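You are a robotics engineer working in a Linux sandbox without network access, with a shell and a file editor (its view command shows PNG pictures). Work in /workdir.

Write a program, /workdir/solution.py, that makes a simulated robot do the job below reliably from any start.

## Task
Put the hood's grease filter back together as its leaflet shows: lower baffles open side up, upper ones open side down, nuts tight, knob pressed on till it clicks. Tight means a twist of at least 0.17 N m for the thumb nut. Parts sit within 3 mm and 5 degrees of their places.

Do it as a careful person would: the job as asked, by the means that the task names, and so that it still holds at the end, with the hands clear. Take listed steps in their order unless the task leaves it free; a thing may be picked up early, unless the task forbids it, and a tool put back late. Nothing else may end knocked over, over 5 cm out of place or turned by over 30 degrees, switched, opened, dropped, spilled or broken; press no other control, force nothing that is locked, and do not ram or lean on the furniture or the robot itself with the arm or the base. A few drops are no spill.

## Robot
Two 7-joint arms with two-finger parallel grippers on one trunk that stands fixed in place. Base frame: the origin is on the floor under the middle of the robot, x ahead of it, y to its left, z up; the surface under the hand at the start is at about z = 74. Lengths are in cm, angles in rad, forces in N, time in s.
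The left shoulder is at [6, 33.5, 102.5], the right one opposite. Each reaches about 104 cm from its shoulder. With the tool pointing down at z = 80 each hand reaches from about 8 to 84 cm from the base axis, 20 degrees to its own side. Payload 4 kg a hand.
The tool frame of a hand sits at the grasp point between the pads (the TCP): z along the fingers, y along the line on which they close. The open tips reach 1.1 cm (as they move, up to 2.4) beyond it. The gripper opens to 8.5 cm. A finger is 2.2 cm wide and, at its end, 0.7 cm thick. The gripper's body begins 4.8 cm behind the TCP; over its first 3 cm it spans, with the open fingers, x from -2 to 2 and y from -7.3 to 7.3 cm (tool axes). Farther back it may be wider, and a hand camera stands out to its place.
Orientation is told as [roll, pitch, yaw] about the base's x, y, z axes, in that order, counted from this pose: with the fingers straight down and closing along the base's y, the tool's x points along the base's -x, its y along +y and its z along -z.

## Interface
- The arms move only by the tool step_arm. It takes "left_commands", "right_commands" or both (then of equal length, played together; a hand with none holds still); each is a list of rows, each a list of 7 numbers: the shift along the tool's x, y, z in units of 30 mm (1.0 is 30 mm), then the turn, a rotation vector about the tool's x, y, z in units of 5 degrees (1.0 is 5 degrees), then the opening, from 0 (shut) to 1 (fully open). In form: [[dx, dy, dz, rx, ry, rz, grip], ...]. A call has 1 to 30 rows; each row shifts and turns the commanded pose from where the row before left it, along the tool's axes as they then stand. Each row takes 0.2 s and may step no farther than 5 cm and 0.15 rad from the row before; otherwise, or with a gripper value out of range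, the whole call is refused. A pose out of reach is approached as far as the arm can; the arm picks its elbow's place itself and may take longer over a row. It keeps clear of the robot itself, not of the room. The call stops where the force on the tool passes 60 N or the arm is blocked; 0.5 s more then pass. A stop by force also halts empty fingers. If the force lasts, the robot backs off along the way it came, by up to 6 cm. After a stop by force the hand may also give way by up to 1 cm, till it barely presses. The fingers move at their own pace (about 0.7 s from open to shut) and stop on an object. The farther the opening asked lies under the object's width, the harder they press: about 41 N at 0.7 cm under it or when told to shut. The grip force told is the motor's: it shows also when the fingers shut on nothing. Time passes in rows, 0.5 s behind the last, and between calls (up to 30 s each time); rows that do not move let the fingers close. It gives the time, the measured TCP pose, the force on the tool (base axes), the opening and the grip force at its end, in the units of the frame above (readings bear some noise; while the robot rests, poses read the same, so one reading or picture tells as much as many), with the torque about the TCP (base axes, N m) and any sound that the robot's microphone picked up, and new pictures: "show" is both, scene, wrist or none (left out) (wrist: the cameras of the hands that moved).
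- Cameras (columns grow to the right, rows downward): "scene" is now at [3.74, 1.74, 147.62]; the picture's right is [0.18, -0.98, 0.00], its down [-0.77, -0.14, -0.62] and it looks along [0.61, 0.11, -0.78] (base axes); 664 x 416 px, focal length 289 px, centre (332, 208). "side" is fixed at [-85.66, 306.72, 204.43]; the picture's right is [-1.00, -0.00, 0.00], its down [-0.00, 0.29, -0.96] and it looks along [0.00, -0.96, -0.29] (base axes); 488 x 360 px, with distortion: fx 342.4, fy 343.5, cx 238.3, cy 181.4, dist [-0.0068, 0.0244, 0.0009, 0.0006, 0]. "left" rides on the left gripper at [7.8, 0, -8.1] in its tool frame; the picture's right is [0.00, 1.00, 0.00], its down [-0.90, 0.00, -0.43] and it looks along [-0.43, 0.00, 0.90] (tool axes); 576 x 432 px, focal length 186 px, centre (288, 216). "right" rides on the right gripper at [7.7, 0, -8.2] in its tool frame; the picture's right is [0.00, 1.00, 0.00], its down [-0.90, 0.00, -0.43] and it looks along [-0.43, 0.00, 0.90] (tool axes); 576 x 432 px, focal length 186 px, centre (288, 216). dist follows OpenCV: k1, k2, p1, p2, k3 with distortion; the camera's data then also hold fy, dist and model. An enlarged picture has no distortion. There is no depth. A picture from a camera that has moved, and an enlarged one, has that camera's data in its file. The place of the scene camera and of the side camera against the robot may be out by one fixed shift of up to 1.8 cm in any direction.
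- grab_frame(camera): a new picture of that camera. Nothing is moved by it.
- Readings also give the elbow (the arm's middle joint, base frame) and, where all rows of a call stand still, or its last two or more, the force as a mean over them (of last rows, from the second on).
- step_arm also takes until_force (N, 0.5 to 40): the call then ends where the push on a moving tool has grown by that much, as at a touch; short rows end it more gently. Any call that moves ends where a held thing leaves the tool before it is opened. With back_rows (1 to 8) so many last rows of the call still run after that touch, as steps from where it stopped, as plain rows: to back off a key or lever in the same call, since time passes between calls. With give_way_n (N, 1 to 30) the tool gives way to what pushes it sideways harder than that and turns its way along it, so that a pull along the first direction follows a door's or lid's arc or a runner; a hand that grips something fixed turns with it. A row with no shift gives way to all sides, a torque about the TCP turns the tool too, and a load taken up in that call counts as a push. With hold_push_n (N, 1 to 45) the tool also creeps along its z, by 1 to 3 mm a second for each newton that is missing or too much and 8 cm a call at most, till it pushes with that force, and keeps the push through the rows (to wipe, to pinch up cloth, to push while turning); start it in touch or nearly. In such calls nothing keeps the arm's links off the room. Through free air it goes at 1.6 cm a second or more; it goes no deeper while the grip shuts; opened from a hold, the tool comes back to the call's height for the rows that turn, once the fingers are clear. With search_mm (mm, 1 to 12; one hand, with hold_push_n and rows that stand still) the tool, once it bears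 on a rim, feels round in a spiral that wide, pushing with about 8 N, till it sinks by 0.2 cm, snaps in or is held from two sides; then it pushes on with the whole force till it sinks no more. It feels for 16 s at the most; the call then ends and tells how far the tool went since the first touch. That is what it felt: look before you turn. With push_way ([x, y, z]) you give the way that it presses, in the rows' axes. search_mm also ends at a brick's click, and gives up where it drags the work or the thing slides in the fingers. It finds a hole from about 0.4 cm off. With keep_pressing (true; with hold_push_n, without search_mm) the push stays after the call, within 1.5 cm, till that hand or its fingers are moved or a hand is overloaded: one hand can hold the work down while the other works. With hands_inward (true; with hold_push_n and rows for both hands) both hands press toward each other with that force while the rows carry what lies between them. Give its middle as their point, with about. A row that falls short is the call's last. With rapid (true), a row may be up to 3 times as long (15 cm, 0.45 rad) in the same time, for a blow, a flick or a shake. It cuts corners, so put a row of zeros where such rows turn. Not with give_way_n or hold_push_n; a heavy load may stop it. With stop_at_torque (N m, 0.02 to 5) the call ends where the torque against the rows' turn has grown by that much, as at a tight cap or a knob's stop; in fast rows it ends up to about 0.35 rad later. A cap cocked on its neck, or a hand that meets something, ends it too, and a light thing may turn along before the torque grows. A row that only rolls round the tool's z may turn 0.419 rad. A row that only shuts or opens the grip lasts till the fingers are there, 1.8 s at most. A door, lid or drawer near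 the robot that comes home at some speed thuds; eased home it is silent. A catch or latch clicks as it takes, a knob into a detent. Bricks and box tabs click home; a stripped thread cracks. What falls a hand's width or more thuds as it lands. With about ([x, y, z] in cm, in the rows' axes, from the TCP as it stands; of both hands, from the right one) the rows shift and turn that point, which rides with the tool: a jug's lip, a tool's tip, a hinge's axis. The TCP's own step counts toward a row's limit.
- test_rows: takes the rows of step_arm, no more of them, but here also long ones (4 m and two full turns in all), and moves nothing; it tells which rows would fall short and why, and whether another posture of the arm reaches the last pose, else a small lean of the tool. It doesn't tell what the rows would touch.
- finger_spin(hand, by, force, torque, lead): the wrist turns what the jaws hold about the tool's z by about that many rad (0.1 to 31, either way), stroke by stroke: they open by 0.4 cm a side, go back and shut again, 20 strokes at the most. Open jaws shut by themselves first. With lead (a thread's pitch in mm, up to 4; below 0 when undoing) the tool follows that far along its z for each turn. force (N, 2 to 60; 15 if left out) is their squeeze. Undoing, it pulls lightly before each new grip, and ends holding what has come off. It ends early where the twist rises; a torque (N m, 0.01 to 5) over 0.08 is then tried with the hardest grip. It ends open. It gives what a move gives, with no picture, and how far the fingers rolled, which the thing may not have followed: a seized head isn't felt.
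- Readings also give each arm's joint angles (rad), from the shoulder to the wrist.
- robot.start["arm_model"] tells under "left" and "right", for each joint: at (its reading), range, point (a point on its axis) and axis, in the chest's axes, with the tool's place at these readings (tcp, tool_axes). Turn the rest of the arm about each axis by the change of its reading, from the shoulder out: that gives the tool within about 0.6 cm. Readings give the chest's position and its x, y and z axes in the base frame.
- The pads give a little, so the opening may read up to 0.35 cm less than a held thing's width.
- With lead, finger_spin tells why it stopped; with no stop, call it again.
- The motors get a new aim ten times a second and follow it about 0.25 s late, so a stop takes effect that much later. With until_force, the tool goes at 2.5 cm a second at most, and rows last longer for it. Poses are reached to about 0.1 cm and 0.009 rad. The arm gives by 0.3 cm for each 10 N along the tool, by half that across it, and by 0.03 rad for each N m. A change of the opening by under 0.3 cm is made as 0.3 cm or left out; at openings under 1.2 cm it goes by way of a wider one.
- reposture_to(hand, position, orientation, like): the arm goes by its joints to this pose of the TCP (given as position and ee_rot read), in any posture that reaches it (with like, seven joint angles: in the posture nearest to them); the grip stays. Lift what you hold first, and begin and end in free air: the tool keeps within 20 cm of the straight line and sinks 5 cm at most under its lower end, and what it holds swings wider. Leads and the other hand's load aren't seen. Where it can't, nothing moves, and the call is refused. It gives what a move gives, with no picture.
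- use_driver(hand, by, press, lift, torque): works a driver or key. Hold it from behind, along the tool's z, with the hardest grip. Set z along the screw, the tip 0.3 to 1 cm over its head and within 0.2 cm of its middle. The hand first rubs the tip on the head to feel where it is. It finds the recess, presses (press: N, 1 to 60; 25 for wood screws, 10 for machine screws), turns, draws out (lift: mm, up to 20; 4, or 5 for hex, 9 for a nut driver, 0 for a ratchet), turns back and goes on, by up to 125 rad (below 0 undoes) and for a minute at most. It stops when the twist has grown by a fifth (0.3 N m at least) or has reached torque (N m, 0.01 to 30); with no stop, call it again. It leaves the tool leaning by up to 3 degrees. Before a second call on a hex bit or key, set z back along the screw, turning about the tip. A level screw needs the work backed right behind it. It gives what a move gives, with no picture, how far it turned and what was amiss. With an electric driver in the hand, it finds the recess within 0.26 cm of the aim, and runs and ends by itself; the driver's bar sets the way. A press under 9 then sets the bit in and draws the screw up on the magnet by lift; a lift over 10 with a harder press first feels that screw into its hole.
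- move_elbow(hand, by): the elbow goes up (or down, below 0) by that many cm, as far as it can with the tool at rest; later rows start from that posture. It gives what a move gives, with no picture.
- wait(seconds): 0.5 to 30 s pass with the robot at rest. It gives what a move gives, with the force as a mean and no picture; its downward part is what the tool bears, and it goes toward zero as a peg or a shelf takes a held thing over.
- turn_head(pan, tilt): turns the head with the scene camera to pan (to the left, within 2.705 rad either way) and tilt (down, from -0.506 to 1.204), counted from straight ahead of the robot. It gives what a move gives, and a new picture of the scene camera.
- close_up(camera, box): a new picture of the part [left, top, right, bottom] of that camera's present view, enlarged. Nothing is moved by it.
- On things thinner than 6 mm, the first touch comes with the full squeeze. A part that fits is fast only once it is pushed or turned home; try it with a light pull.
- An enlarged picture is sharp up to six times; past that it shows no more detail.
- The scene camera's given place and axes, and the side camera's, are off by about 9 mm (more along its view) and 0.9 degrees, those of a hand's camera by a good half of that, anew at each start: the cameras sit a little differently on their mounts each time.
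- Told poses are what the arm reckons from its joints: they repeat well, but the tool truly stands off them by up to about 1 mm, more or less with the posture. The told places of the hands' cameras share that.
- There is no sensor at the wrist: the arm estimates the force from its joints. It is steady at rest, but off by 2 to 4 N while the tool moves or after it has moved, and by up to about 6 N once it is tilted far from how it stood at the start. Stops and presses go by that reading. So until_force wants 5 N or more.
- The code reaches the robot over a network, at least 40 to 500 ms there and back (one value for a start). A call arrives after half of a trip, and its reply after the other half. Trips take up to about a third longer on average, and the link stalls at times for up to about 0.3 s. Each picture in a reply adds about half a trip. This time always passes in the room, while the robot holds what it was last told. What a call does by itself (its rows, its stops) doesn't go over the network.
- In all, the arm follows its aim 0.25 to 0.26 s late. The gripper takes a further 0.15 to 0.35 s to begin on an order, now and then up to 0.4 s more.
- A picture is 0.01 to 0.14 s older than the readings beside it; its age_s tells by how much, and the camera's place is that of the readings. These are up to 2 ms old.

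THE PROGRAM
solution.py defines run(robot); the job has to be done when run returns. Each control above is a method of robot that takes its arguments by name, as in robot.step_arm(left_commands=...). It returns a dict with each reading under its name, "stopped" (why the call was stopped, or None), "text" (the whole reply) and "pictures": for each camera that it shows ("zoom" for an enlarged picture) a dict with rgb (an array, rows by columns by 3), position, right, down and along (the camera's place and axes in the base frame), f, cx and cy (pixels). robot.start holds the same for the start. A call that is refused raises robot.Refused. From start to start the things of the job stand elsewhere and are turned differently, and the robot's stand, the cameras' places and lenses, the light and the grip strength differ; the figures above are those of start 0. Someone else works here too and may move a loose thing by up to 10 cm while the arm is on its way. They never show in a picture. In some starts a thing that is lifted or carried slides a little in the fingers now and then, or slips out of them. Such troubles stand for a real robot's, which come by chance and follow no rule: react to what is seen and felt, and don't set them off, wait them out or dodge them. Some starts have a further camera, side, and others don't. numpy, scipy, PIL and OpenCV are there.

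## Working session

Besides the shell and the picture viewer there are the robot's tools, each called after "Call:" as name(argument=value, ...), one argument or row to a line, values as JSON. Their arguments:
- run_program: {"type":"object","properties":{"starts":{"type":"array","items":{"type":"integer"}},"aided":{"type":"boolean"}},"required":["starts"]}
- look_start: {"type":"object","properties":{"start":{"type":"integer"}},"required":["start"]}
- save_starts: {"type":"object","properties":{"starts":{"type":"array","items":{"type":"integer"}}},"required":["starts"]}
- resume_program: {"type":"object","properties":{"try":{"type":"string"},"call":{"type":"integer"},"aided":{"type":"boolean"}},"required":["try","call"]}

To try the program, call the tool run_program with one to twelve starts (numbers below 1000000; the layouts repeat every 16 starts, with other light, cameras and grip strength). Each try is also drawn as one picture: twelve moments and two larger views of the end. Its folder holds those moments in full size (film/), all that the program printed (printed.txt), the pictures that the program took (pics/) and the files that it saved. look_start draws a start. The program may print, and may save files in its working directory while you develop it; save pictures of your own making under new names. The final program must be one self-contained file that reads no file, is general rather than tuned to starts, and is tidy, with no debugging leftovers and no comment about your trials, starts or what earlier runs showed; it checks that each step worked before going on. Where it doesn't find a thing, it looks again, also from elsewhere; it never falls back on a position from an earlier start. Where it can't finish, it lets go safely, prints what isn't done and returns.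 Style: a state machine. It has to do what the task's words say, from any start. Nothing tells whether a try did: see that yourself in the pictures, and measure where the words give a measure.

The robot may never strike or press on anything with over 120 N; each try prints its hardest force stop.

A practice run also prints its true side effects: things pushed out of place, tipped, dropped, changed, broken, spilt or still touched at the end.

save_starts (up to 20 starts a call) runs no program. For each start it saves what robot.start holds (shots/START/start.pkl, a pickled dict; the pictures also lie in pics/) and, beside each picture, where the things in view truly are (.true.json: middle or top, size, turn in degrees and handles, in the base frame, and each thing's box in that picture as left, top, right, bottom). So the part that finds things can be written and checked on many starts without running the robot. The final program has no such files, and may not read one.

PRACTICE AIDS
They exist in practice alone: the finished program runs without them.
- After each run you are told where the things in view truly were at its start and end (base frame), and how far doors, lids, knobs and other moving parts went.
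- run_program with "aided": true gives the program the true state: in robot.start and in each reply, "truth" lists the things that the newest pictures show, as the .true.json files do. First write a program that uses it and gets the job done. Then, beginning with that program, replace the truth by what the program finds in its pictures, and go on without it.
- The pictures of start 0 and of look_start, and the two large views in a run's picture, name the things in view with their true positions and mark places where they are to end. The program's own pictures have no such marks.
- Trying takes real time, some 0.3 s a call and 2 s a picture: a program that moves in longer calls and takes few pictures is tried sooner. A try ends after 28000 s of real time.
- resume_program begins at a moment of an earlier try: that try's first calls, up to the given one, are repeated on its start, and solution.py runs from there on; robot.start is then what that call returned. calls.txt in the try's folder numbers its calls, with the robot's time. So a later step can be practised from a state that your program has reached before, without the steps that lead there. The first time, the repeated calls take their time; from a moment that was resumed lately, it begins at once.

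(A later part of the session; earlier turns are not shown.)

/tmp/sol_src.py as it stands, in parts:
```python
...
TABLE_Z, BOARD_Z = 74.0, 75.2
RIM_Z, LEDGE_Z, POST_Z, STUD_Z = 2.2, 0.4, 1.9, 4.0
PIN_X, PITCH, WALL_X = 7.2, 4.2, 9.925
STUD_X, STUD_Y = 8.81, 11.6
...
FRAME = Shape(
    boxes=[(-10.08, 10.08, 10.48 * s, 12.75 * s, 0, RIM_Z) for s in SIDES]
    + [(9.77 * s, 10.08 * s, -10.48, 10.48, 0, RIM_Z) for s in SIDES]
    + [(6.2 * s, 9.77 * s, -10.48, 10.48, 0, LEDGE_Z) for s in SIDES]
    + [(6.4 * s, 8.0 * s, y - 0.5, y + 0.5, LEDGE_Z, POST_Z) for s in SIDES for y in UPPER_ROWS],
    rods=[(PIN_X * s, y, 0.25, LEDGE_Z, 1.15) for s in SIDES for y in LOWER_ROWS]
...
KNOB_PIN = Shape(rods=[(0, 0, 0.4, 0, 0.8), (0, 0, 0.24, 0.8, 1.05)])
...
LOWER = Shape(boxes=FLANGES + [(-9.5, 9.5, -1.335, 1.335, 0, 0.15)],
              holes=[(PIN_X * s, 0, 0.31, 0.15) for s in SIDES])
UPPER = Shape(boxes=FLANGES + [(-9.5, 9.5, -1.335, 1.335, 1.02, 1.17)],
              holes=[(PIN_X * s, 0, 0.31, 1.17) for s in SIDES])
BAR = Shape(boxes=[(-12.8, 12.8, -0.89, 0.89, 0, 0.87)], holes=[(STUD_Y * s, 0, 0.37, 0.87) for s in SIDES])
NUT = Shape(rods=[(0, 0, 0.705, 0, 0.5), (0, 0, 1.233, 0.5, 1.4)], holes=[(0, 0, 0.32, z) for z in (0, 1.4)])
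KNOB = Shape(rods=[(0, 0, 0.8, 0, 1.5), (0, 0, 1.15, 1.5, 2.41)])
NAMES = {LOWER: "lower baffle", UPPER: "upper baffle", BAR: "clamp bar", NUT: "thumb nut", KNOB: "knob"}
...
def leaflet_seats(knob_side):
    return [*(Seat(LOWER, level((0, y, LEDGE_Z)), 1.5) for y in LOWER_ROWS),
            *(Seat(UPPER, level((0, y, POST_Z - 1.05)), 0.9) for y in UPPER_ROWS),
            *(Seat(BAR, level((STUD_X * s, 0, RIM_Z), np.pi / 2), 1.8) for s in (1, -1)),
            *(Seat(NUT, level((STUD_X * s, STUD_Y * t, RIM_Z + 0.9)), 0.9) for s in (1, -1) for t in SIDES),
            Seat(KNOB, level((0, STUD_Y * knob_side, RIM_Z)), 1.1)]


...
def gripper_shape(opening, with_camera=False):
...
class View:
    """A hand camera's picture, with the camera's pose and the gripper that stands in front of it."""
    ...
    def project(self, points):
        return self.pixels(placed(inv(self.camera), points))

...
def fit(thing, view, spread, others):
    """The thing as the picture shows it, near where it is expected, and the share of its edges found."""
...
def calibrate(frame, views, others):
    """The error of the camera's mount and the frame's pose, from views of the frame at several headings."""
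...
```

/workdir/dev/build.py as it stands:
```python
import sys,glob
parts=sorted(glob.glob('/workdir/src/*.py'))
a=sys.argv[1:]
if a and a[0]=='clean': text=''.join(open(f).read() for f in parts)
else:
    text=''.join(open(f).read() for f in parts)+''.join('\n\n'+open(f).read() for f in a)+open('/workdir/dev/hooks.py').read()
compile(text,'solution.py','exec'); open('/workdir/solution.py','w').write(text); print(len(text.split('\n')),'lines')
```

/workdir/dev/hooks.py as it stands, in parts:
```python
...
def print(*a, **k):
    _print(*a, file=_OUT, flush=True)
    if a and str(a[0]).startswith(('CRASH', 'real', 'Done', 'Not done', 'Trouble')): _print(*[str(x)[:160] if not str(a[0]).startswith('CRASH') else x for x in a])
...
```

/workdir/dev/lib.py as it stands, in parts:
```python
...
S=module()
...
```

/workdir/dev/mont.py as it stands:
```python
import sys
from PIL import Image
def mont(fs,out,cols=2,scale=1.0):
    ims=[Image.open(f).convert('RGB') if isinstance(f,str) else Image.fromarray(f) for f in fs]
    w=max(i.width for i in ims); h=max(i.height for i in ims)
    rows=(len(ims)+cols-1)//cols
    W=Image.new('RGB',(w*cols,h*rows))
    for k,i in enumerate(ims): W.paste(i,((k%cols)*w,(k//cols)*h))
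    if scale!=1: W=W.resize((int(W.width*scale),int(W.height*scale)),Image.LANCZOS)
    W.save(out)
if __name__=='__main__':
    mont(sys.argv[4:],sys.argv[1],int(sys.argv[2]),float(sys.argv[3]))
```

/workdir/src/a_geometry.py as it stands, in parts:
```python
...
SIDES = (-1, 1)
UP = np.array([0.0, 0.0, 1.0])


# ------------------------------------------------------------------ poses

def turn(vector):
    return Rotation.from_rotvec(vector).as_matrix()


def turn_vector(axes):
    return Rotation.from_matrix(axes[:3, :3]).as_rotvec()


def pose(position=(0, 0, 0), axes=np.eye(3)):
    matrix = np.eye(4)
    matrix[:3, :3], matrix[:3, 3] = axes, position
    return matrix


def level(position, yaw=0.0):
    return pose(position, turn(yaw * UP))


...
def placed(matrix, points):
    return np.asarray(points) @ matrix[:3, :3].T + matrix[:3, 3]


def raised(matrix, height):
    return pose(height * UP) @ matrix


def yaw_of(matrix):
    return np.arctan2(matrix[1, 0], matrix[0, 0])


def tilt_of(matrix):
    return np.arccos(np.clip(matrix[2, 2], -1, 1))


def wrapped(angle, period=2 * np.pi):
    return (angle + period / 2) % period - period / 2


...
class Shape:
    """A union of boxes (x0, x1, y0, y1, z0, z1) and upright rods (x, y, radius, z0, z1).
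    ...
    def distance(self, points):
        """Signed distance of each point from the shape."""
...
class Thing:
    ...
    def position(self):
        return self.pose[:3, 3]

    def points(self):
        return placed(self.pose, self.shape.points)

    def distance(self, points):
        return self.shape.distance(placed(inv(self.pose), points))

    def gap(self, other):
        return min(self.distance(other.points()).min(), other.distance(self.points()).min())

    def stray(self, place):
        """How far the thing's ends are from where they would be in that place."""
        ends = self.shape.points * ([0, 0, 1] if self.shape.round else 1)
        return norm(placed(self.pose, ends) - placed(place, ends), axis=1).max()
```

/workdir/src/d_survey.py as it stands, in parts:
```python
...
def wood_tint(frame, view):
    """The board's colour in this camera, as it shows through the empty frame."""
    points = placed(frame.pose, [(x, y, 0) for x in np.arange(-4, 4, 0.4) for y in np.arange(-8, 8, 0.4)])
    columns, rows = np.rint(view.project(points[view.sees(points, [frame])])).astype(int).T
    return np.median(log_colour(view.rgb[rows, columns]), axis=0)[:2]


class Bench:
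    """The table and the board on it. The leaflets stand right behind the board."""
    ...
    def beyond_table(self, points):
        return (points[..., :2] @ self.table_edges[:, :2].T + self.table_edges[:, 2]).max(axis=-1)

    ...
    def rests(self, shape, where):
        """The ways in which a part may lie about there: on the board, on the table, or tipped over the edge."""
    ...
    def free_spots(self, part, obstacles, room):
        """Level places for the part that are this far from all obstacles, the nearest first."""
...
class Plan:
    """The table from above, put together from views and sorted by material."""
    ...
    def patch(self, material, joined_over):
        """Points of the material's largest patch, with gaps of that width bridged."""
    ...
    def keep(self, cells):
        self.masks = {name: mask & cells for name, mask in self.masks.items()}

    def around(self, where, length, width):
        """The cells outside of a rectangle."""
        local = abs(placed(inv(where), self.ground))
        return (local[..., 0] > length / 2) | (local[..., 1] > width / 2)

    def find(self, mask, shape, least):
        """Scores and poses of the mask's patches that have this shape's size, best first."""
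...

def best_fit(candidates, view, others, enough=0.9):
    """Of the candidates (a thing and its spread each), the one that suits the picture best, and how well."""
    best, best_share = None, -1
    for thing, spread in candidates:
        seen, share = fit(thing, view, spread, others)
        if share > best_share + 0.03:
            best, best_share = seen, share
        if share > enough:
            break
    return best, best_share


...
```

View /workdir/pics/a.png

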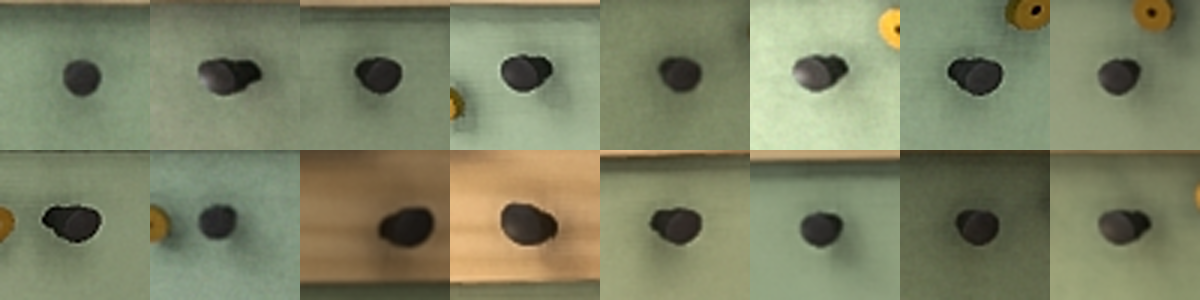

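```bash
cd /workdir && python3 - <<'E'
p='src/d_survey.py'; s=open(p).read()
a=s.index("def best_fit(")
s=s[:a]+'''def best_fit(guesses, view, others, enough=0.85):
    """Of the guesses (a thing and its spread each), the one that suits the picture best, and how well."""
    best, best_share = None, -1
    for thing, spread in guesses:
        seen, share = fit(thing, view, spread, others)
        if share > best_share + 0.02:
            best, best_share = seen, share
        if share > enough:
            break
    return best, best_share


def identify(part, view, bench, others):
    """How a part lies that was seen only roughly, and how well that suits the picture."""
    def guesses(shape):
        for rest in bench.rests(shape, part.pose):
            tipped = tilt_of(rest) > 0.1
            if shape.round:
                spread = (0.7, 0.7, 0.6, 0.2, 0.2, 0) if tipped else (0.8, 0.8, 0.08, 0, 0, 0)
            else:
                spread = (0.7, 0.5, 0.2, 0.06, 0.02, 0.04) if tipped else (0.7, 0.5, 0.08, 0.005, 0.005, 0.04)
            yield Thing(shape, rest), spread

    if part.shape not in (LOWER, UPPER):
        return best_fit(guesses(part.shape), view, others)
    # An open channel shows all the edges of a closed back and more, so a near tie means open side up.
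    lower, upper = (best_fit(guesses(shape), view, others) for shape in (LOWER, UPPER))
    return lower if lower[1] > upper[1] - 0.08 else upper


def loose_parts(tinted_views, bench, frame):
    """The parts that lie about the frame, roughly placed."""
    plan = Plan(tinted_views)
    open_ground = (bench.beyond_table(plan.ground) < -0.7) & plan.around(frame.pose, 22.5, 28)
    plan.keep(open_ground)
    parts = []
    for material, shape, least in (("steel", LOWER, 0.4), ("black", BAR, 0.5)):
        for _, where in plan.find(plan.masks[material], shape, least):
            view = min((view for view, _ in tinted_views), key=lambda view: norm(view.camera[:3, 3] - where[:3, 3]))
            parts.append(identify(Thing(shape, where), view, bench, [frame])[0])
            open_ground &= plan.around(parts[-1].pose, 2 * shape.half_length + 2.5, 2 * shape.half_width + 2.5)
    open_ground &= placed(inv(bench.pose), plan.ground)[..., 0] < bench.half_size[0] - 1.5
    singles = [Plan([entry]) for entry in tinted_views]
    for material, shape, most in (("brass", NUT, 5), ("black", KNOB, 1)):
        spots = [spot for single in singles for spot in single.find(single.masks[material] & open_ground, shape, 0.25)]
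        kept = []
        for _, where in sorted(spots, key=lambda spot: -spot[0]):
            if all(norm(where[:2, 3] - other.position[:2]) > 2.3 for other in kept):
                kept.append(Thing(shape, bench.rests(shape, where)[0]))
        parts += kept[:most]
    return parts


'''
open(p,'w').write(s)
p='src/a_geometry.py'; s=open(p).read()
s=s.replace('''UP = np.array([0.0, 0.0, 1.0])

''','''UP = np.array([0.0, 0.0, 1.0])


class Trouble(Exception):
    """A step did not go as expected; the state machine looks again and goes on from there."""

''',1)
open(p,'w').write(s)
E
cat > src/e_arm.py <<'E'
# ------------------------------------------------------------------ the arms

FULL_OPENING = 8.53
TIP = 2.4
DOWNWARD = np.diag([1.0, -1.0, -1.0])


def hand_pose(tips, heading, lean=0.0):
    """The TCP's pose with the fingertips here, the camera toward the heading and the fingers leaning that way."""
    return pose(tips, turn(heading * UP) @ turn([0, -lean, 0]) @ DOWNWARD) @ pose([0, 0, -TIP])


def tips_of(tool):
    return placed(tool, [0, 0, TIP])


def drawn_back(tool, length):
    return tool @ pose([0, 0, -length])


def swing_and_heading(tool):
    """The tool's lean from straight down as a rotation vector, and its heading once that lean is undone."""
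    axis = np.array([tool[1, 2], -tool[0, 2], 0])
    swing = axis / max(norm(axis), 1e-9) * np.arccos(np.clip(-tool[2, 2], -1, 1))
    return swing, np.arctan2(tool[1, 0] + tool[0, 1], tool[0, 0] - tool[1, 1])


class Arm:
    """One arm: it keeps track of the commanded pose and turns target poses into rows."""

    REACH, WRIST_LENGTH, ROLL_RANGE, LEAN_RANGE, ELBOW_ROOM = 72.5, 31.0, 2.55, 1.1, 42.0

    def __init__(self, robot, name):
        self.robot, self.name = robot, name
        self.side = 1 if name == "left" else -1
        self.shoulder = np.array([6, 33.5 * self.side, 102.5])
        self.reply = robot.start
        self.aim, self.opening = self.tool, min(self.width, FULL_OPENING)
        self.mount_error, self.wood_tint = np.eye(4), None
        self.camera_mount = inv(self.tool) @ View(robot.start["pictures"][name], np.eye(4), None).told

    def reading(self, name):
        return self.reply[f"{self.name}_{name}"]

    @property
    def tool(self):
        axes = Rotation.from_euler("xyz", self.reading("ee_rot")).as_matrix() @ np.diag([-1, 1, -1])
        return pose(self.reading("position"), axes)

    @property
    def width(self):
        return self.reading("gripper_width")

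    def bearing(self, tool):
        return np.arctan2(tool[1, 3] - self.shoulder[1], tool[0, 3] - self.shoulder[0])

    def roll(self, tool, near=0.0):
        """The heading against the arm's own direction, which is about what the last joint takes."""
        return near + wrapped(swing_and_heading(tool)[1] - self.bearing(tool) - near)

    def stretch(self, tool):
        return norm(placed(tool, [0, 0, -self.WRIST_LENGTH]) - self.shoulder)

    def strain(self, *tools):
        """How awkward the worst of these poses is; infinite if one is out of reach."""
        stretches, roll = [self.stretch(tool) for tool in tools], max(abs(self.roll(tool)) for tool in tools)
        lean = max(np.arccos(np.clip(-tool[2, 2], -1, 1)) for tool in tools)
        if min(stretches) < 30 or max(stretches) > self.REACH or roll > self.ROLL_RANGE or lean > self.LEAN_RANGE:
            return np.inf
        return (max(stretches) / self.REACH) ** 12 + (roll / self.ROLL_RANGE) ** 2

    def within_reach(self, tool):
        """The pose, moved toward the shoulder as far as needed."""
        while self.stretch(tool) > self.REACH - 1 and norm(self.shoulder[:2] - tool[:2, 3]) > 30:
            tool = pose((self.shoulder - tool[:3, 3]) * [0.01, 0.01, 0]) @ tool
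        return tool

    def path(self, targets, stride):
        """Poses through the targets, with the tips on straight lines and the roll kept off its limit."""
        roll = self.roll(self.aim, near=-self.side * self.reading("joint angles")[6])
        stops = []
        for tool in (self.aim, *targets):
            straight_on = not stops or abs(self.roll(tool, near=roll) - roll) < 0.5
            roll = self.roll(tool, near=roll if straight_on else 0)
            stops.append(np.r_[tips_of(tool), swing_and_heading(tool)[0], self.bearing(tool) + roll])
        poses = []
        for start, end in zip(stops, stops[1:]):
            step = end - start
            count = int(max(norm(step[:3]) / stride, (norm(step[3:6]) + abs(step[6])) / 0.12)) + 1
            poses += [pose(at[:3], turn(at[3:6])) @ hand_pose((0, 0, 0), at[6])
                      for at in np.linspace(start, end, count + 1)[1:]]
        return poses

    def play(self, poses, **options):
        """Runs the rows through these poses. Tells whether they ended at a touch that was asked for."""
        steps = [inv(a) @ b for a, b in zip([self.aim, *poses], poses)]
        rows = [[*map(float, step[:3, 3] / 3), *map(float, np.degrees(turn_vector(step)) / 5),
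                 float(self.opening / FULL_OPENING)] for step in steps]
        self.reply = self.robot.step_arm(**{f"{self.name}_commands": rows}, **options)
        stopped = self.reply["stopped"]
        self.aim = self.tool if stopped or "hold_push_n" in options else poses[-1]
        if stopped and "as much as was asked" not in stopped:
            raise Trouble(stopped)
        if norm(self.tool[:3, 3] - self.aim[:3, 3]) > 1:
            self.aim = self.tool
            raise Trouble(f"the {self.name} arm fell short of its aim")
        return bool(stopped)

    def move(self, *targets, stride=3.5, rest=0, **options):
        """Moves through the targets. Tells whether a touch that was asked for ended the move."""
        poses = self.path(targets, stride)
        poses += poses[-1:] * rest
        for part in np.array_split(poses, -(-len(poses) // (30 if options else 20))):
            if self.play(list(part), **options):
                return True
            if self.side * self.reading("elbow")[1] > self.ELBOW_ROOM and self.tool[2, 3] > BOARD_Z + 7:
                self.raise_elbow()
        return False

    def settle(self, target, tolerance=0.04):
        """Moves to the target through free air and takes out what the joints' play leaves."""
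        self.move(target, stride=1.5, rest=1)
        for _ in range(4):
            miss = self.tool @ inv(target)
            shift = tips_of(self.tool) - tips_of(target)
            if norm(shift * [1, 1, 0.5]) < tolerance and norm(turn_vector(miss) * [0.5, 0.5, 1]) < tolerance / 10:
                break
            self.aim = self.tool
            self.play([target] * 2)

    def set_opening(self, opening):
        self.opening = opening
        self.play([self.aim])

    def raise_elbow(self):
        self.reply = self.robot.move_elbow(hand=self.name, by=15)

    def spin(self, **options):
        """Turns what is between the jaws, stroke by stroke. Gives the reason why that stopped, if any."""
        self.reply = self.robot.finger_spin(hand=self.name, **options)
        self.aim, self.opening = self.tool, self.width
        return self.reply["stopped"] or ""

    def look(self, points=None):
        """A picture from the hand's camera, enlarged to these points if there are any."""
        if points is None:
            picture = self.robot.grab_frame(camera=self.name)["pictures"][self.name]
        else:
            picture = self.robot.close_up(camera=self.name, box=self.box_round(points))["pictures"]["zoom"]
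        return View(picture, self.mount_error, Thing(gripper_shape(round(self.width, 1)), self.tool))

    def box_round(self, points):
        whole = View(self.robot.start["pictures"][self.name], np.eye(4), None)
        whole.camera = self.tool @ self.camera_mount @ self.mount_error
        pixels = np.clip(whole.project(points), 0, whole.size)
        low, high = pixels.min(axis=0), pixels.max(axis=0)
        size = whole.size * np.clip(1.1 * ((high - low) / whole.size).max(), 0.2, 1)
        corner = np.clip((low + high - size) / 2, 0, whole.size - size)
        return [int(round(value)) for value in (*corner, *(corner + size))]

    def look_at(self, thing, margin):
        corners = np.array(list(itertools.product(SIDES, SIDES, [0]))) * margin
        return self.look((thing.points()[::5, None] + corners).reshape(-1, 3))

    def viewpoint(self, point, distance, heading=0.0, lean=0.3):
        """The pose from which the camera sees the point clear of the fingers."""
        tool = hand_pose((0, 0, 0), heading, lean)
        camera = tool @ self.camera_mount
        sight = camera[:3, :3] @ [0, -0.31, 0.95]
        return self.within_reach(pose(point - distance * sight - camera[:3, 3]) @ tool)


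E
cat > src/f_grips.py <<'E'
# ------------------------------------------------------------------ choosing a grip

CARRY_Z = BOARD_Z + 5.3
APPROACH = 4.5


@dataclass
class Grip:
    """A way to hold a part: the TCP's pose in the part's axes, the width between the pads, and the opening
    with which the fingers come down."""
    hold: np.ndarray
    width: float
    opening: float
    cost: float = 0.0

    @property
    def release(self):
        return max(self.width + 0.5, 1.25)


def long_grips(shape):
    """Across the part, or by one flange of an open channel where there is no room beside it."""
    bands = [(0, 2 * shape.half_width, 0)] + [(1.42 * s, 0.15, 1.5) for s in SIDES if shape is LOWER]
    leans = [(0.2, 0), (0.35, 0.2), (0.5, 0.6)]
    shifts = [(0, 0), (2.5, 1), (-2.5, 1), (4.5, 2.5), (-4.5, 2.5)]
    heights = [(0.22, 0), (0.5, 0.5)] if shape is BAR else [(0.35, 0), (0.65, 0.5)]
    rooms = [(1.3, 0), (0.7, 0.4)]
    for (side, width, a), (lean, b), (shift, c), (height, d), (room, e) in itertools.product(
            bands, leans, shifts, heights, rooms):
        hold = hand_pose((shift, side, height + 1.1 * np.sin(lean)), 0, lean)
        yield Grip(hold, width, max(width + room, 1.25), a + b + c + d + e)


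def round_grips(shape, tipped):
    """Round the waist, from above. A part that has tipped over is also taken aslant and off its axis."""
    waist = shape.height - 0.45
    for lean, shift, (depth, cost), room in itertools.product(
            (0, -0.25, -0.5) if tipped else (0,), (0, 0.35, 0.7) if tipped else (0,),
            [(0.6 if shape is NUT else 0.8, 0), (0.35, 0.8)], (1.3, 0.7)):
        hold = hand_pose((shift, 0, waist), 0, lean) @ pose([0, 0, depth])
        yield Grip(hold, 2 * shape.half_width, 2 * shape.half_width + room, cost + shift - lean + (1.3 - room))


def spins(part):
    """The poses that mean the same for a part that is alike when turned about its own axis."""
    if not part.shape.round:
        return [part.pose @ level((0, 0, 0), yaw) for yaw in (0, np.pi)]
    if tilt_of(part.pose) > 0.25:
        return [part.pose @ level((0, 0, 0), np.arctan2(part.pose[2, 1], part.pose[2, 0]))]
    return [level(part.position, yaw) for yaw in np.arange(16) * np.pi / 8]


def at_carry_height(tool, hold):
    """The tool's pose, raised till the held part passes over everything on the bench."""
    return raised(tool, max(CARRY_Z - (tool @ inv(hold))[2, 3], 1.5))


def hand_clears(tool, opening, things, gap=0.1):
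    hand = Thing(gripper_shape(round(opening, 1), with_camera=True), tool)
    near = (thing for thing in things if thing.distance([tool[:3, 3]])[0] < 24)
    return all(hand.gap(thing) > gap for thing in near)


def choose_grip(arms, part, targets, things):
    """The arm, the grip, and the part's poses before and after, for the easiest way to bring the part to one
    of the targets (a cost and a pose each). None if there is no way."""
    things = [thing for thing in things if thing is not part]
    tipped = tilt_of(part.pose) > 0.25
    starts, ways = spins(part), []
    for grip in round_grips(part.shape, tipped) if part.shape.round else long_grips(part.shape):
        for arm in arms:
            def strain(where):
                tool = where @ grip.hold
                return arm.strain(tool, drawn_back(tool, APPROACH), at_carry_height(tool, grip.hold))
            picks = [(strain(start), start) for start in starts]
            puts = [(cost + strain(target), target) for cost, target in targets]
            ways += [(grip.cost + a + b, arm, grip, start, target) for a, start in picks for b, target in puts]
    known = {}

    def clear(where, grip, opening):
        key = id(where), id(grip), opening
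        if key not in known:
            known[key] = hand_clears(where @ grip.hold, opening, things)
        return known[key]

    for cost, arm, grip, start, target in sorted(ways, key=lambda way: way[0]):
        if cost == np.inf:
            return None
        if clear(target, grip, grip.release) and clear(start, grip, grip.opening):
            return arm, grip, start, target


E
cat > src/g_job.py <<'E'
# ------------------------------------------------------------------ the job

NUT_TORQUE = 0.24
KNOB_FORCES = (36, 45)
MOST_TROUBLES = 30
TOUCH = 7
SURE = 0.6


class Job:
    """The state machine. Each state is a method that returns the next state."""

    def __init__(self, robot):
        self.arms = [Arm(robot, name) for name in ("left", "right")]
        self.arm = self.arms[0]
        self.frame = self.home = self.bench = self.knob_side = None
        self.seats, self.loose = [], []
        self.part = self.seat = self.grip = self.target = self.hold = None
        self.surveys = self.troubles = 0
        self.passed_over = []

    # -------------------------------------------------------------- what is where

    def seated(self, seat):
        return Thing(seat.shape, self.frame.pose @ seat.place)

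    def assembly(self, but=None):
        pin = Thing(KNOB_PIN, self.frame.pose @ level((0, STUD_Y * self.knob_side, RIM_Z)))
        return [self.frame, pin, *(self.seated(seat) for seat in self.seats if seat.filled and seat is not but)]

    def things_near(self, point, reach=16):
        return [thing for thing in self.assembly() + self.loose if thing.distance([point])[0] < reach]

    def obstacles(self):
        return [self.bench.surroundings, self.bench.board, *self.assembly(), *self.loose]

    def work_place(self):
        """Where the frame lies during the work: near enough for the far studs, and still on the board."""
        overhang = self.bench.half_size[0] + placed(inv(self.bench.pose), self.home[:3, 3])[0] - WALL_X + 0.4
        for draw in np.arange(0, overhang, 0.2):
            place = self.home @ pose([-draw, 0, 0])
            far_studs = [(arm, placed(place, [STUD_X, STUD_Y * arm.side, CARRY_Z - BOARD_Z])) for arm in self.arms]
            if max(arm.stretch(hand_pose(stud, 0)) for arm, stud in far_studs) < arm.REACH - 4:
                break
        return place

    def lane(self):
        """The ground that the frame passes over."""
        near = placed(inv(self.home), self.work_place()[:3, 3])[0] - FRAME.half_length
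        return Thing(Shape([(near, FRAME.half_length, -FRAME.half_width, FRAME.half_width, -2, 5)]), self.home)

    # -------------------------------------------------------------- moves that several states use

    def use(self, arm):
        if arm is not self.arm:
            self.park(self.arm)
        self.arm = arm
        return arm

    def travel(self, target, opening=None):
        """Takes the empty hand to the target over everything on the bench."""
        arm = self.arm
        over = [raised(tool, max(CARRY_Z + 1.5 - tips_of(tool)[2], 0)) for tool in (arm.aim, target)]
        if over[0][2, 3] > arm.aim[2, 3] + 0.5:
            arm.move(over[0])
        arm.opening = opening or arm.opening
        arm.move(over[1], target, rest=2)

    def park(self, arm):
        arm.move(raised(arm.aim, max(CARRY_Z + 3 - tips_of(arm.aim)[2], 0)), hand_pose((35, 37 * arm.side, 104), 0))

    def see_frame(self, points=None, spread=0.3, others=()):
        """Takes the frame's pose from a new picture."""
        view = self.arm.look(self.frame.points() if points is None else points)
        others = [*self.things_near(self.frame.position, 20), *others]
        seen, share = fit(self.frame, view, (spread, spread, 0.08, 0.003, 0.003, spread / 20), others)
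        if share < 0.5:
            raise Trouble("the frame is not where it was")
        self.frame.pose = seen.pose

    def find_frame(self):
        """Looks for the frame over a wide area, from several places if need be."""
        arm = self.arm
        expected = self.frame.position if self.frame else np.array([68, 0, BOARD_Z])
        others = self.assembly()[1:] if self.seats else []
        for side in (0, 10, -10):
            self.travel(arm.viewpoint(expected + [0, side, 0], 36, lean=0.25), FULL_OPENING)
            view = arm.look()
            seeds = [expected + [x, y, 0] for y in (0, 9, -9, 18, -18) for x in (4, -5)]
            guesses = [(Thing(FRAME, level((*seed[:2], BOARD_Z))), (3, 3, 0, 0, 0, 0.08)) for seed in seeds]
            seen, share = best_fit(guesses, view, [], enough=0.62)
            if share > 0.45:
                self.frame = seen
                return
        raise Trouble("the frame was not found")

    def close_on(self, tool, width):
        """Brings the open fingers down along their own axis, shuts them, and checks what they hold."""
        arm = self.arm
        arm.settle(drawn_back(tool, 1.8), tolerance=0.06)
        if arm.move(tool, stride=0.6, until_force=TOUCH + 2) and norm(arm.tool[:3, 3] - tool[:3, 3]) > 0.2:
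            raise Trouble("the fingers met something on their way down")
        arm.set_opening(0)
        if not width - 0.45 < arm.width < width + 0.25:
            raise Trouble(f"the fingers hold {arm.width} cm, not {width:.1f} cm")

    def see_held_part(self):
        """Takes the part's pose in the hand from a new picture, as it may slide in the fingers."""
        arm, shape = self.arm, self.part.shape
        expected = Thing(shape, arm.tool @ inv(self.hold))
        view = arm.look_at(expected, 0.5)
        spreads = ([(0.12, 0.05, 0.15, 0.005, 0.02, 0), (0.4, 0.05, 0.4, 0.005, 0.15, 0)] if shape.round else
                   [(0.2, 0.06, 0.12, 0.01, 0.015, 0.01), (0.8, 0.1, 0.4, 0.02, 0.1, 0.02)])
        seen, share = best_fit([(expected, spread) for spread in spreads], view, [], enough=0.7)
        if share < 0.5:
            raise Trouble(f"the {NAMES[shape]} is not in the hand")
        self.part.pose, self.hold = seen.pose, inv(seen.pose) @ arm.tool

    def let_go(self):
        arm = self.arm
        self.part.pose, self.hold = arm.tool @ inv(self.hold), None
        arm.set_opening(self.grip.release)

    # -------------------------------------------------------------- states: getting to know the bench

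    def prepare(self):
        """Finds the frame, and learns from it how each hand's camera sits and how it renders colours."""
        for arm in self.arms:
            arm.raise_elbow()
        self.park(self.arms[self.arm is self.arms[0]])
        self.find_frame()
        for arm in self.arms:
            if arm.wood_tint is not None:
                continue
            self.use(arm)
            views = []
            for heading, lean in ((0, 0.4), (1.3 * arm.side, 0.1), (-1.3 * arm.side, 0.3), (0, 0)):
                self.travel(arm.viewpoint(self.frame.position, 25 + self.troubles, heading, lean), FULL_OPENING)
                views.append(arm.look(self.frame.points()))
            mount_error, frame_pose, consistent = calibrate(self.frame, views, [])
            if not consistent:
                raise Trouble(f"the {arm.name} camera's views of the frame disagree")
            arm.mount_error, self.frame.pose = mount_error, frame_pose
            views[0].camera = views[0].told @ mount_error
            arm.wood_tint = wood_tint(self.frame, views[0])
        pins = {side: Thing(KNOB_PIN, self.frame.pose @ level((0, STUD_Y * side, RIM_Z))) for side in SIDES}
        self.knob_side = max(SIDES, key=lambda side: sum(
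            fit(pins[side], view, (0.03, 0.03, 0, 0, 0, 0), [self.frame])[1] for view in views))
        self.home, self.seats = self.frame.pose.copy(), leaflet_seats(self.knob_side)
        return self.survey

    def survey(self):
        """Maps the bench and the loose parts, each time from somewhat other places."""
        shift = 3 * np.array([np.sin(2 * self.surveys), np.sin(3 * self.surveys), 0])
        self.surveys += 1
        views = []
        for arm in sorted(self.arms, key=lambda arm: arm is not self.arm):
            self.use(arm)
            for x, y, lean in ((-6, 28, 0.25), (-27, 22, 0.05)):
                station = self.home[:3, 3] + [x, y * arm.side, 26] + shift
                self.travel(arm.within_reach(hand_pose(station, 0, lean)), FULL_OPENING)
                views.append((arm.look(), arm.wood_tint))
        if not self.bench:
            plan = Plan(views)
            self.bench = Bench(plan.patch("wood", 0.75), plan.patch("table", 4))
        self.loose, self.passed_over = loose_parts(views, self.bench, self.frame), []
        return self.choose

    def choose(self):
        """Decides what comes next."""
        self.seat = next((seat for seat in self.seats if not seat.done), None)
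        if not self.seat:
            return self.return_frame
        if self.seat.filled:
            return self.tighten if self.seat.shape is NUT else self.press_knob
        if not any(seat.filled for seat in self.seats) and self.frame.stray(self.work_place()) > 1.5:
            lane, self.seat = self.lane(), None
            self.part = next((part for part in self.loose if lane.distance(part.points()).min() < 1.2), None)
            return self.pick_up if self.part else self.draw_frame
        parts = [part for part in self.loose if part.shape is self.seat.shape]
        if not parts:
            raise Trouble(f"no {NAMES[self.seat.shape]} was found")
        place = self.seated(self.seat).position
        self.part = min(parts, key=lambda part: (self.passed_over.count(part), norm(part.position - place)))
        return self.pick_up

    # -------------------------------------------------------------- states: moving the frame

    def slide_frame(self, place, handle, width, opening):
        """Takes the frame by the handle (a point in its axes) and slides it along the board to the place."""
        holds = [hand_pose(handle + 1.1 * np.sin(lean) * UP, s * np.pi / 2, lean) for s in SIDES for lean in (0.2, 0.35)]
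        _, arm, hold = min(((arm.strain(self.frame.pose @ hold, place @ hold), arm, hold)
                            for arm in self.arms for hold in holds), key=lambda way: way[0])
        self.use(arm)
        self.travel(drawn_back(self.frame.pose @ hold, APPROACH + 2), opening)
        self.see_frame(spread=0.6)
        self.close_on(self.frame.pose @ hold, width)
        taken = inv(arm.aim) @ self.frame.pose
        start = self.frame.pose
        place = raised(place, start[2, 3] - place[2, 3])
        blocked = arm.move(place @ inv(taken), stride=0.5, until_force=30)
        self.frame.pose = arm.tool @ taken
        arm.set_opening(opening)
        arm.move(drawn_back(arm.aim, APPROACH + 2), rest=2)
        self.see_frame(spread=0.8)
        if blocked or self.frame.stray(place) > 1.5:
            raise Trouble("the frame did not slide to its place")

    def draw_frame(self):
        self.slide_frame(self.work_place(), np.array([-WALL_X, 0, 0.9]), 0.31, 1.8)
        return self.choose

    def return_frame(self):
        self.slide_frame(self.home, np.array([-STUD_X, 0, RIM_Z + 0.22]), 2 * BAR.half_width, 3.0)
        return self.finish

    # -------------------------------------------------------------- states: moving a part

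    def examine(self, part):
        """Looks at a loose part from above and settles what it is and how it lies."""
        heading = 0 if part.shape.round else wrapped(yaw_of(part.pose), np.pi)
        ways = [(arm, arm.viewpoint(part.position, 19 if part.shape.round else 23, heading, 0.15)) for arm in self.arms]
        arm, tool = min(ways, key=lambda way: abs(part.position[1] - 20 * way[0].side) - 20 * (way[0] is self.arm))
        self.use(arm)
        self.travel(tool, 5)
        others = [thing for thing in self.things_near(part.position) if thing is not part and not thing.shape.round]
        seen, share = identify(part, arm.look_at(part, 2), self.bench, [self.bench.board, *others])
        if share < SURE:
            self.loose.remove(part)
            raise Trouble(f"the {NAMES[part.shape]} is not where it was")
        part.shape, part.pose = seen.shape, seen.pose

    def seat_targets(self):
        """The part's poses in its seat. Over a stud or a pin the camera looks from the frame's middle."""
        place = self.seated(self.seat).pose
        if not self.seat.shape.round:
            return [(0, place @ level((0, 0, 0), yaw)) for yaw in (0, np.pi)]
        inward = np.arctan2(*-self.seat.place[1::-1, 3])
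        return [(abs(aside), place @ level((0, 0, 0), inward + aside)) for aside in (0, 0.5, -0.5, 1, -1)]

    def aside_targets(self):
        """The part's poses on free ground near by."""
        obstacles = [self.lane(), self.bench.surroundings, *self.assembly(), *self.loose]
        obstacles = [thing for thing in obstacles if thing is not self.part and thing is not self.bench.surroundings]
        spots = self.bench.free_spots(self.part, obstacles, room=3)
        spots = [spot for spot in spots if min(arm.stretch(hand_pose(spot[:3, 3], 0)) for arm in self.arms) < 62]
        return [(0.1 * k, spot @ level((0, 0, 0), yaw)) for k, spot in enumerate(spots[:12:4]) for yaw in (0, np.pi)]

    def pick_up(self):
        part = self.part
        self.examine(part)
        if self.seat and part.shape is not self.seat.shape:
            return self.choose
        way = None
        if self.seat and (tilt_of(part.pose) < 0.25 or not part.shape.round):
            way = choose_grip(self.arms, part, self.seat_targets(), self.obstacles())
        if not way:
            self.seat, way = None, choose_grip(self.arms, part, self.aside_targets(), self.obstacles())
        if not way:
            self.passed_over.append(part)
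            raise Trouble(f"the {NAMES[part.shape]} can't be gripped where it lies")
        arm, self.grip, part.pose, self.target = way
        self.use(arm)
        self.travel(drawn_back(part.pose @ self.grip.hold, APPROACH), self.grip.opening)
        tipping = 0.05 if tilt_of(part.pose) > 0.1 else 0.003
        spread = (0.3, 0.3, 0.1 + 4 * tipping, tipping, tipping, 0 if part.shape.round else 0.015)
        others = [thing for thing in self.things_near(part.position) if not thing.shape.round]
        seen, share = fit(part, arm.look_at(part, 0.8), spread, [self.bench.board, *others])
        if share < SURE - 0.05:
            raise Trouble(f"the {NAMES[part.shape]} has moved")
        part.pose = seen.pose
        self.close_on(part.pose @ self.grip.hold, self.grip.width)
        self.hold = self.grip.hold
        arm.move(at_carry_height(arm.aim, self.hold), stride=1.2)
        arm.move(at_carry_height(self.target @ self.hold, self.hold), stride=2.5, rest=2)
        return self.insert if self.seat else self.set_down

    def set_down(self):
        """Puts the held part on free ground."""
        arm = self.arm
        self.see_held_part()
        arm.move(raised(self.target, 1) @ self.hold, stride=1.5)
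        arm.move(raised(self.target, -0.3) @ self.hold, stride=0.25, until_force=TOUCH)
        self.let_go()
        arm.move(drawn_back(arm.aim, 3), stride=1.5)
        return self.choose

    def aim_at_seat(self):
        """Looks at the held part and at the frame, and gives the part's pose in its seat."""
        self.see_held_part()
        near = self.frame.points()
        near = near[norm(near - self.part.position, axis=1) < 14]
        in_frame = inv(self.frame.pose) @ self.target
        self.see_frame(near)
        self.target = self.frame.pose @ in_frame

    def height_over_seat(self):
        return (inv(self.target) @ self.arm.tool @ inv(self.hold))[2, 3]

    def insert(self):
        """Lowers the held part over its pins till it lies in its seat."""
        arm, seat = self.arm, self.seat
        self.aim_at_seat()
        if seat.shape is NUT:
            return self.start_thread
        for attempt in range(4):
            arm.settle(raised(self.target, seat.entry + 0.35) @ self.hold, tolerance=0.08)
            self.aim_at_seat()
            arm.settle(raised(self.target, seat.entry + 0.2) @ self.hold)
            arm.move(raised(self.target, -0.25) @ self.hold, stride=0.25, until_force=TOUCH)
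            print("height", round(self.height_over_seat(), 2))
            if self.height_over_seat() < (0.6 if seat.shape is KNOB else 0.25):
                self.let_go()
                return self.check_seat
        raise Trouble(f"the {NAMES[seat.shape]} does not go into its seat")

    def check_seat(self):
        """Sees from above whether the part that was let go lies in its seat."""
        arm, seat, part = self.arm, self.seat, self.part
        arm.move(raised(arm.aim, 4), stride=1.5, rest=2)
        self.see_frame()
        spread = (0.2, 0.2, 0.3, 0.03, 0.03, 0 if part.shape.round else 0.02)
        seen, share = fit(Thing(part.shape, self.target), arm.look_at(part, 1), spread, self.assembly())
        part.pose, stray = seen.pose, seen.stray(self.frame.pose @ inv(self.frame.pose) @ self.target)
        print("stray", round(stray, 2), share)
        if share < 0.5 or stray > (0.8 if part.shape is KNOB else 0.4):
            raise Trouble(f"the {NAMES[part.shape]} does not lie in its seat")
        self.loose.remove(part)
        seat.filled, seat.done = True, part.shape is not KNOB
        return self.choose

    # -------------------------------------------------------------- states: making things fast

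    def start_thread(self):
        """Sets the held nut on its stud and gives it most of a turn under a light push."""
        arm = self.arm
        self.target = self.target @ level((0, 0, 0), 2.3 - arm.roll(arm.aim))
        arm.move(raised(self.target, 2) @ self.hold)
        arm.settle(raised(self.target, self.seat.entry + 0.15) @ self.hold)
        arm.move(self.target @ self.hold, stride=0.15, until_force=TOUCH - 1)
        print("height", round(self.height_over_seat(), 2))
        for _ in range(2):
            nut = arm.aim @ inv(self.hold)
            arm.play([nut @ level((0, 0, 0), -angle) @ self.hold for angle in 0.14 * np.arange(1, 18)], hold_push_n=5)
        print("height", round(self.height_over_seat(), 2))
        self.let_go()
        self.loose.remove(self.part)
        self.seat.filled = True
        return self.tighten

    def see_on_seat(self, height):
        """The nut or the knob on its seat, expected this far over it."""
        expected = Thing(self.seat.shape, raised(self.seated(self.seat).pose, height))
        view = self.arm.look_at(expected, 0.8)
        seen, share = fit(expected, view, (0.3, 0.3, 0.3, 0.02, 0.02, 0), self.assembly(but=self.seat))
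        if share < SURE:
            self.seat.filled = False
            raise Trouble(f"the {NAMES[self.seat.shape]} has left its seat")
        return seen

    def tighten(self):
        """Spins the nut down till it takes the torque, and checks that it then lies on the bar."""
        arm, height = self.arm, 0.5
        for _ in range(6):
            nut = self.see_on_seat(height)
            hold = next(round_grips(NUT, False)).hold
            arm.settle(level(nut.position, swing_and_heading(arm.aim)[1]) @ hold, tolerance=0.08)
            stopped = arm.spin(by=31, force=15, torque=NUT_TORQUE, lead=1)
            height = max(height - 0.2, 0)
            if "rose to the torque" in stopped:
                break
            if stopped:
                raise Trouble(stopped)
        arm.move(raised(arm.aim, 3), stride=1.5)
        inward = np.arctan2(*-self.seat.place[1::-1, 3])
        arm.move(hand_pose(tips_of(arm.aim), np.clip(inward, -1.8, 1.8)), rest=2)
        self.see_frame(spread=0.6)
        nut = self.see_on_seat(0)
        print("nut over seat", (inv(self.seated(self.seat).pose) @ nut.pose)[:3, 3])
        self.seat.done = True
        return self.choose

    def press_knob(self):
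        """Presses on the knob's head with shut fingers till it clicks."""
        arm = self.arm
        knob = self.see_on_seat(0.2)
        heading = swing_and_heading(arm.aim)[1]
        arm.set_opening(0)
        arm.settle(hand_pose(placed(knob.pose, [0, 0, KNOB.height + 0.9]), heading), tolerance=0.08)
        clicked = False
        for force in KNOB_FORCES:
            arm.play([arm.aim] * 20, hold_push_n=force)
            clicked = "heard" in arm.reply["text"]
            if clicked:
                break
        arm.move(raised(arm.aim, 4), stride=1)
        arm.set_opening(4)
        self.see_frame()
        knob = self.see_on_seat(0)
        print("knob over seat", (inv(self.seated(self.seat).pose) @ knob.pose)[:3, 3], clicked)
        self.seat.done = True
        return self.choose

    # -------------------------------------------------------------- states: trouble and the end

    def recover(self):
        arm = self.arm
        if self.hold is not None:
            self.let_go()
        arm.set_opening(max(arm.opening, arm.width + 0.6, 1.25))
        arm.move(drawn_back(arm.aim, 4), stride=1.5)
        return self.survey if self.seats else self.prepare

    def finish(self):
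        self.park(self.arm)
        left = [NAMES[seat.shape] for seat in self.seats if not seat.done]
        print("Not done: " + ", ".join(left) if left or not self.seats else "Done: the filter is together.")


def run(robot):
    job = Job(robot)
    state = job.prepare
    while state:
        try:
            print("state", state.__name__)
            state = state()
        except (Trouble, robot.Refused) as trouble:
            print(f"Trouble: {trouble}")
            job.troubles += 1
            state = job.recover if job.troubles < 4 else None
E
python3 dev/build.py && python3 - <<'E'
import sys; sys.path.insert(0,'/workdir/dev')
from lib import *
for h,l in((.3,.4),(2,.9),(-2.5,-.4)):
    T=S.pose((0,0,0),S.turn([.1,.2,0]))@S.hand_pose((0,0,0),h,l); sw,hd=S.swing_and_heading(T)
    print(abs(S.pose((0,0,0),S.turn(sw))@S.hand_pose((0,0,0),hd)-T).max())
E
```

```text
1344 lines
7.771561172376096e-16
2.220446049250313e-16
8.881784197001252e-16
```

Call:
run_program(
  starts=[3],
)

```text
start 3: the program ran to its end; ended at 83 s after 35 calls; force stops 0; side effects: none; picture: runs/011_start3/film.png
truly, at the start (base frame, cm): filter frame middle [70.5, 1.5, 77.2], turned -90.0 degrees; baffle middle [70.0, 19.0, 75.8], turned -90.0 degrees; baffle middle [70.0, 24.6, 75.8], turned -90.0 degrees; baffle middle [70.0, 30.2, 75.8], turned -90.0 degrees; baffle middle [70.0, 35.8, 75.8], turned -90.0 degrees; baffle middle [60.6, 44.7, 75.8], turned 114.0 degrees; baffle middle [70.0, -16.0, 75.8], turned 90.0 degrees; baffle middle [70.0, -21.8, 75.8], turned 90.0 degrees; baffle middle [70.0, -27.6, 75.8], turned 90.0 degrees; baffle middle [70.0, -33.4, 75.8], turned 90.0 degrees; clamp bar middle [56.2, 16.5, 75.6], turned -90.0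 degrees; clamp bar middle [56.2, -13.5, 75.6], turned -90.0 degrees; thumb nut middle [50.8, 8.5, 75.9], turned -90.0 degrees; thumb nut middle [43.6, -4.8, 74.7], turned -29.0 degrees; thumb nut middle [42.8, -0.1, 74.7], turned 74.0 degrees; thumb nut middle [52.4, -15.9, 75.9], turned 78.0 degrees
truly, at the end (base frame, cm): filter frame middle [70.5, 1.5, 77.2], turned -90.0 degrees; baffle middle [70.0, 19.0, 75.8], turned -90.0 degrees; baffle middle [70.0, 24.6, 75.8], turned -90.0 degrees; baffle middle [70.0, 30.2, 75.8], turned -90.0 degrees; baffle middle [70.0, 35.8, 75.8], turned -90.0 degrees; baffle middle [60.6, 44.7, 75.8], turned 114.0 degrees; baffle middle [70.0, -16.0, 75.8], turned 90.0 degrees; baffle middle [70.0, -21.8, 75.8], turned 90.0 degrees; baffle middle [70.0, -27.6, 75.8], turned 90.0 degrees; baffle middle [70.0, -33.4, 75.8], turned 90.0 degrees; clamp bar middle [56.2, 16.5, 75.6], turned -90.0 degrees; clamp bar middle [56.2, -13.5, 75.6], turned -90.0 degrees; thumb nut middle [50.8, 8.5, 75.9], turned -90.0 degrees; thumb nut middle [43.6, -4.8, 74.7], turned -29.0 degrees; thumb nut middle [42.8, -0.1, 74.7], turned 74.0 degrees; thumb nut middle [52.4, -15.9, 75.9], turned 78.0 degrees
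CRASH Traceback (most recent call last):
  File "solution.py", line 1340, in run
    try: _run(_REC)
         ~~~~^^^^^^
  File "solution.py", line 1291, in run
    state = state()
  File "solution.py", line 1041, in choose
    if not any(seat.filled for seat in self.seats) and self.frame.stray(self.work_place()) > 1.5:
                                                                        ~~~~~~~~~~~~~~~^^
  File "solution.py", line 908, in work_place
    if max(arm.stretch(hand_pose(stud, 0)) for arm, stud in far_studs) < arm.REACH - 4:
                                                                         ^^^
NameError: name 'arm' is not defined. Did you mean: 'self.arm'?

real time 109 cpu 17
```

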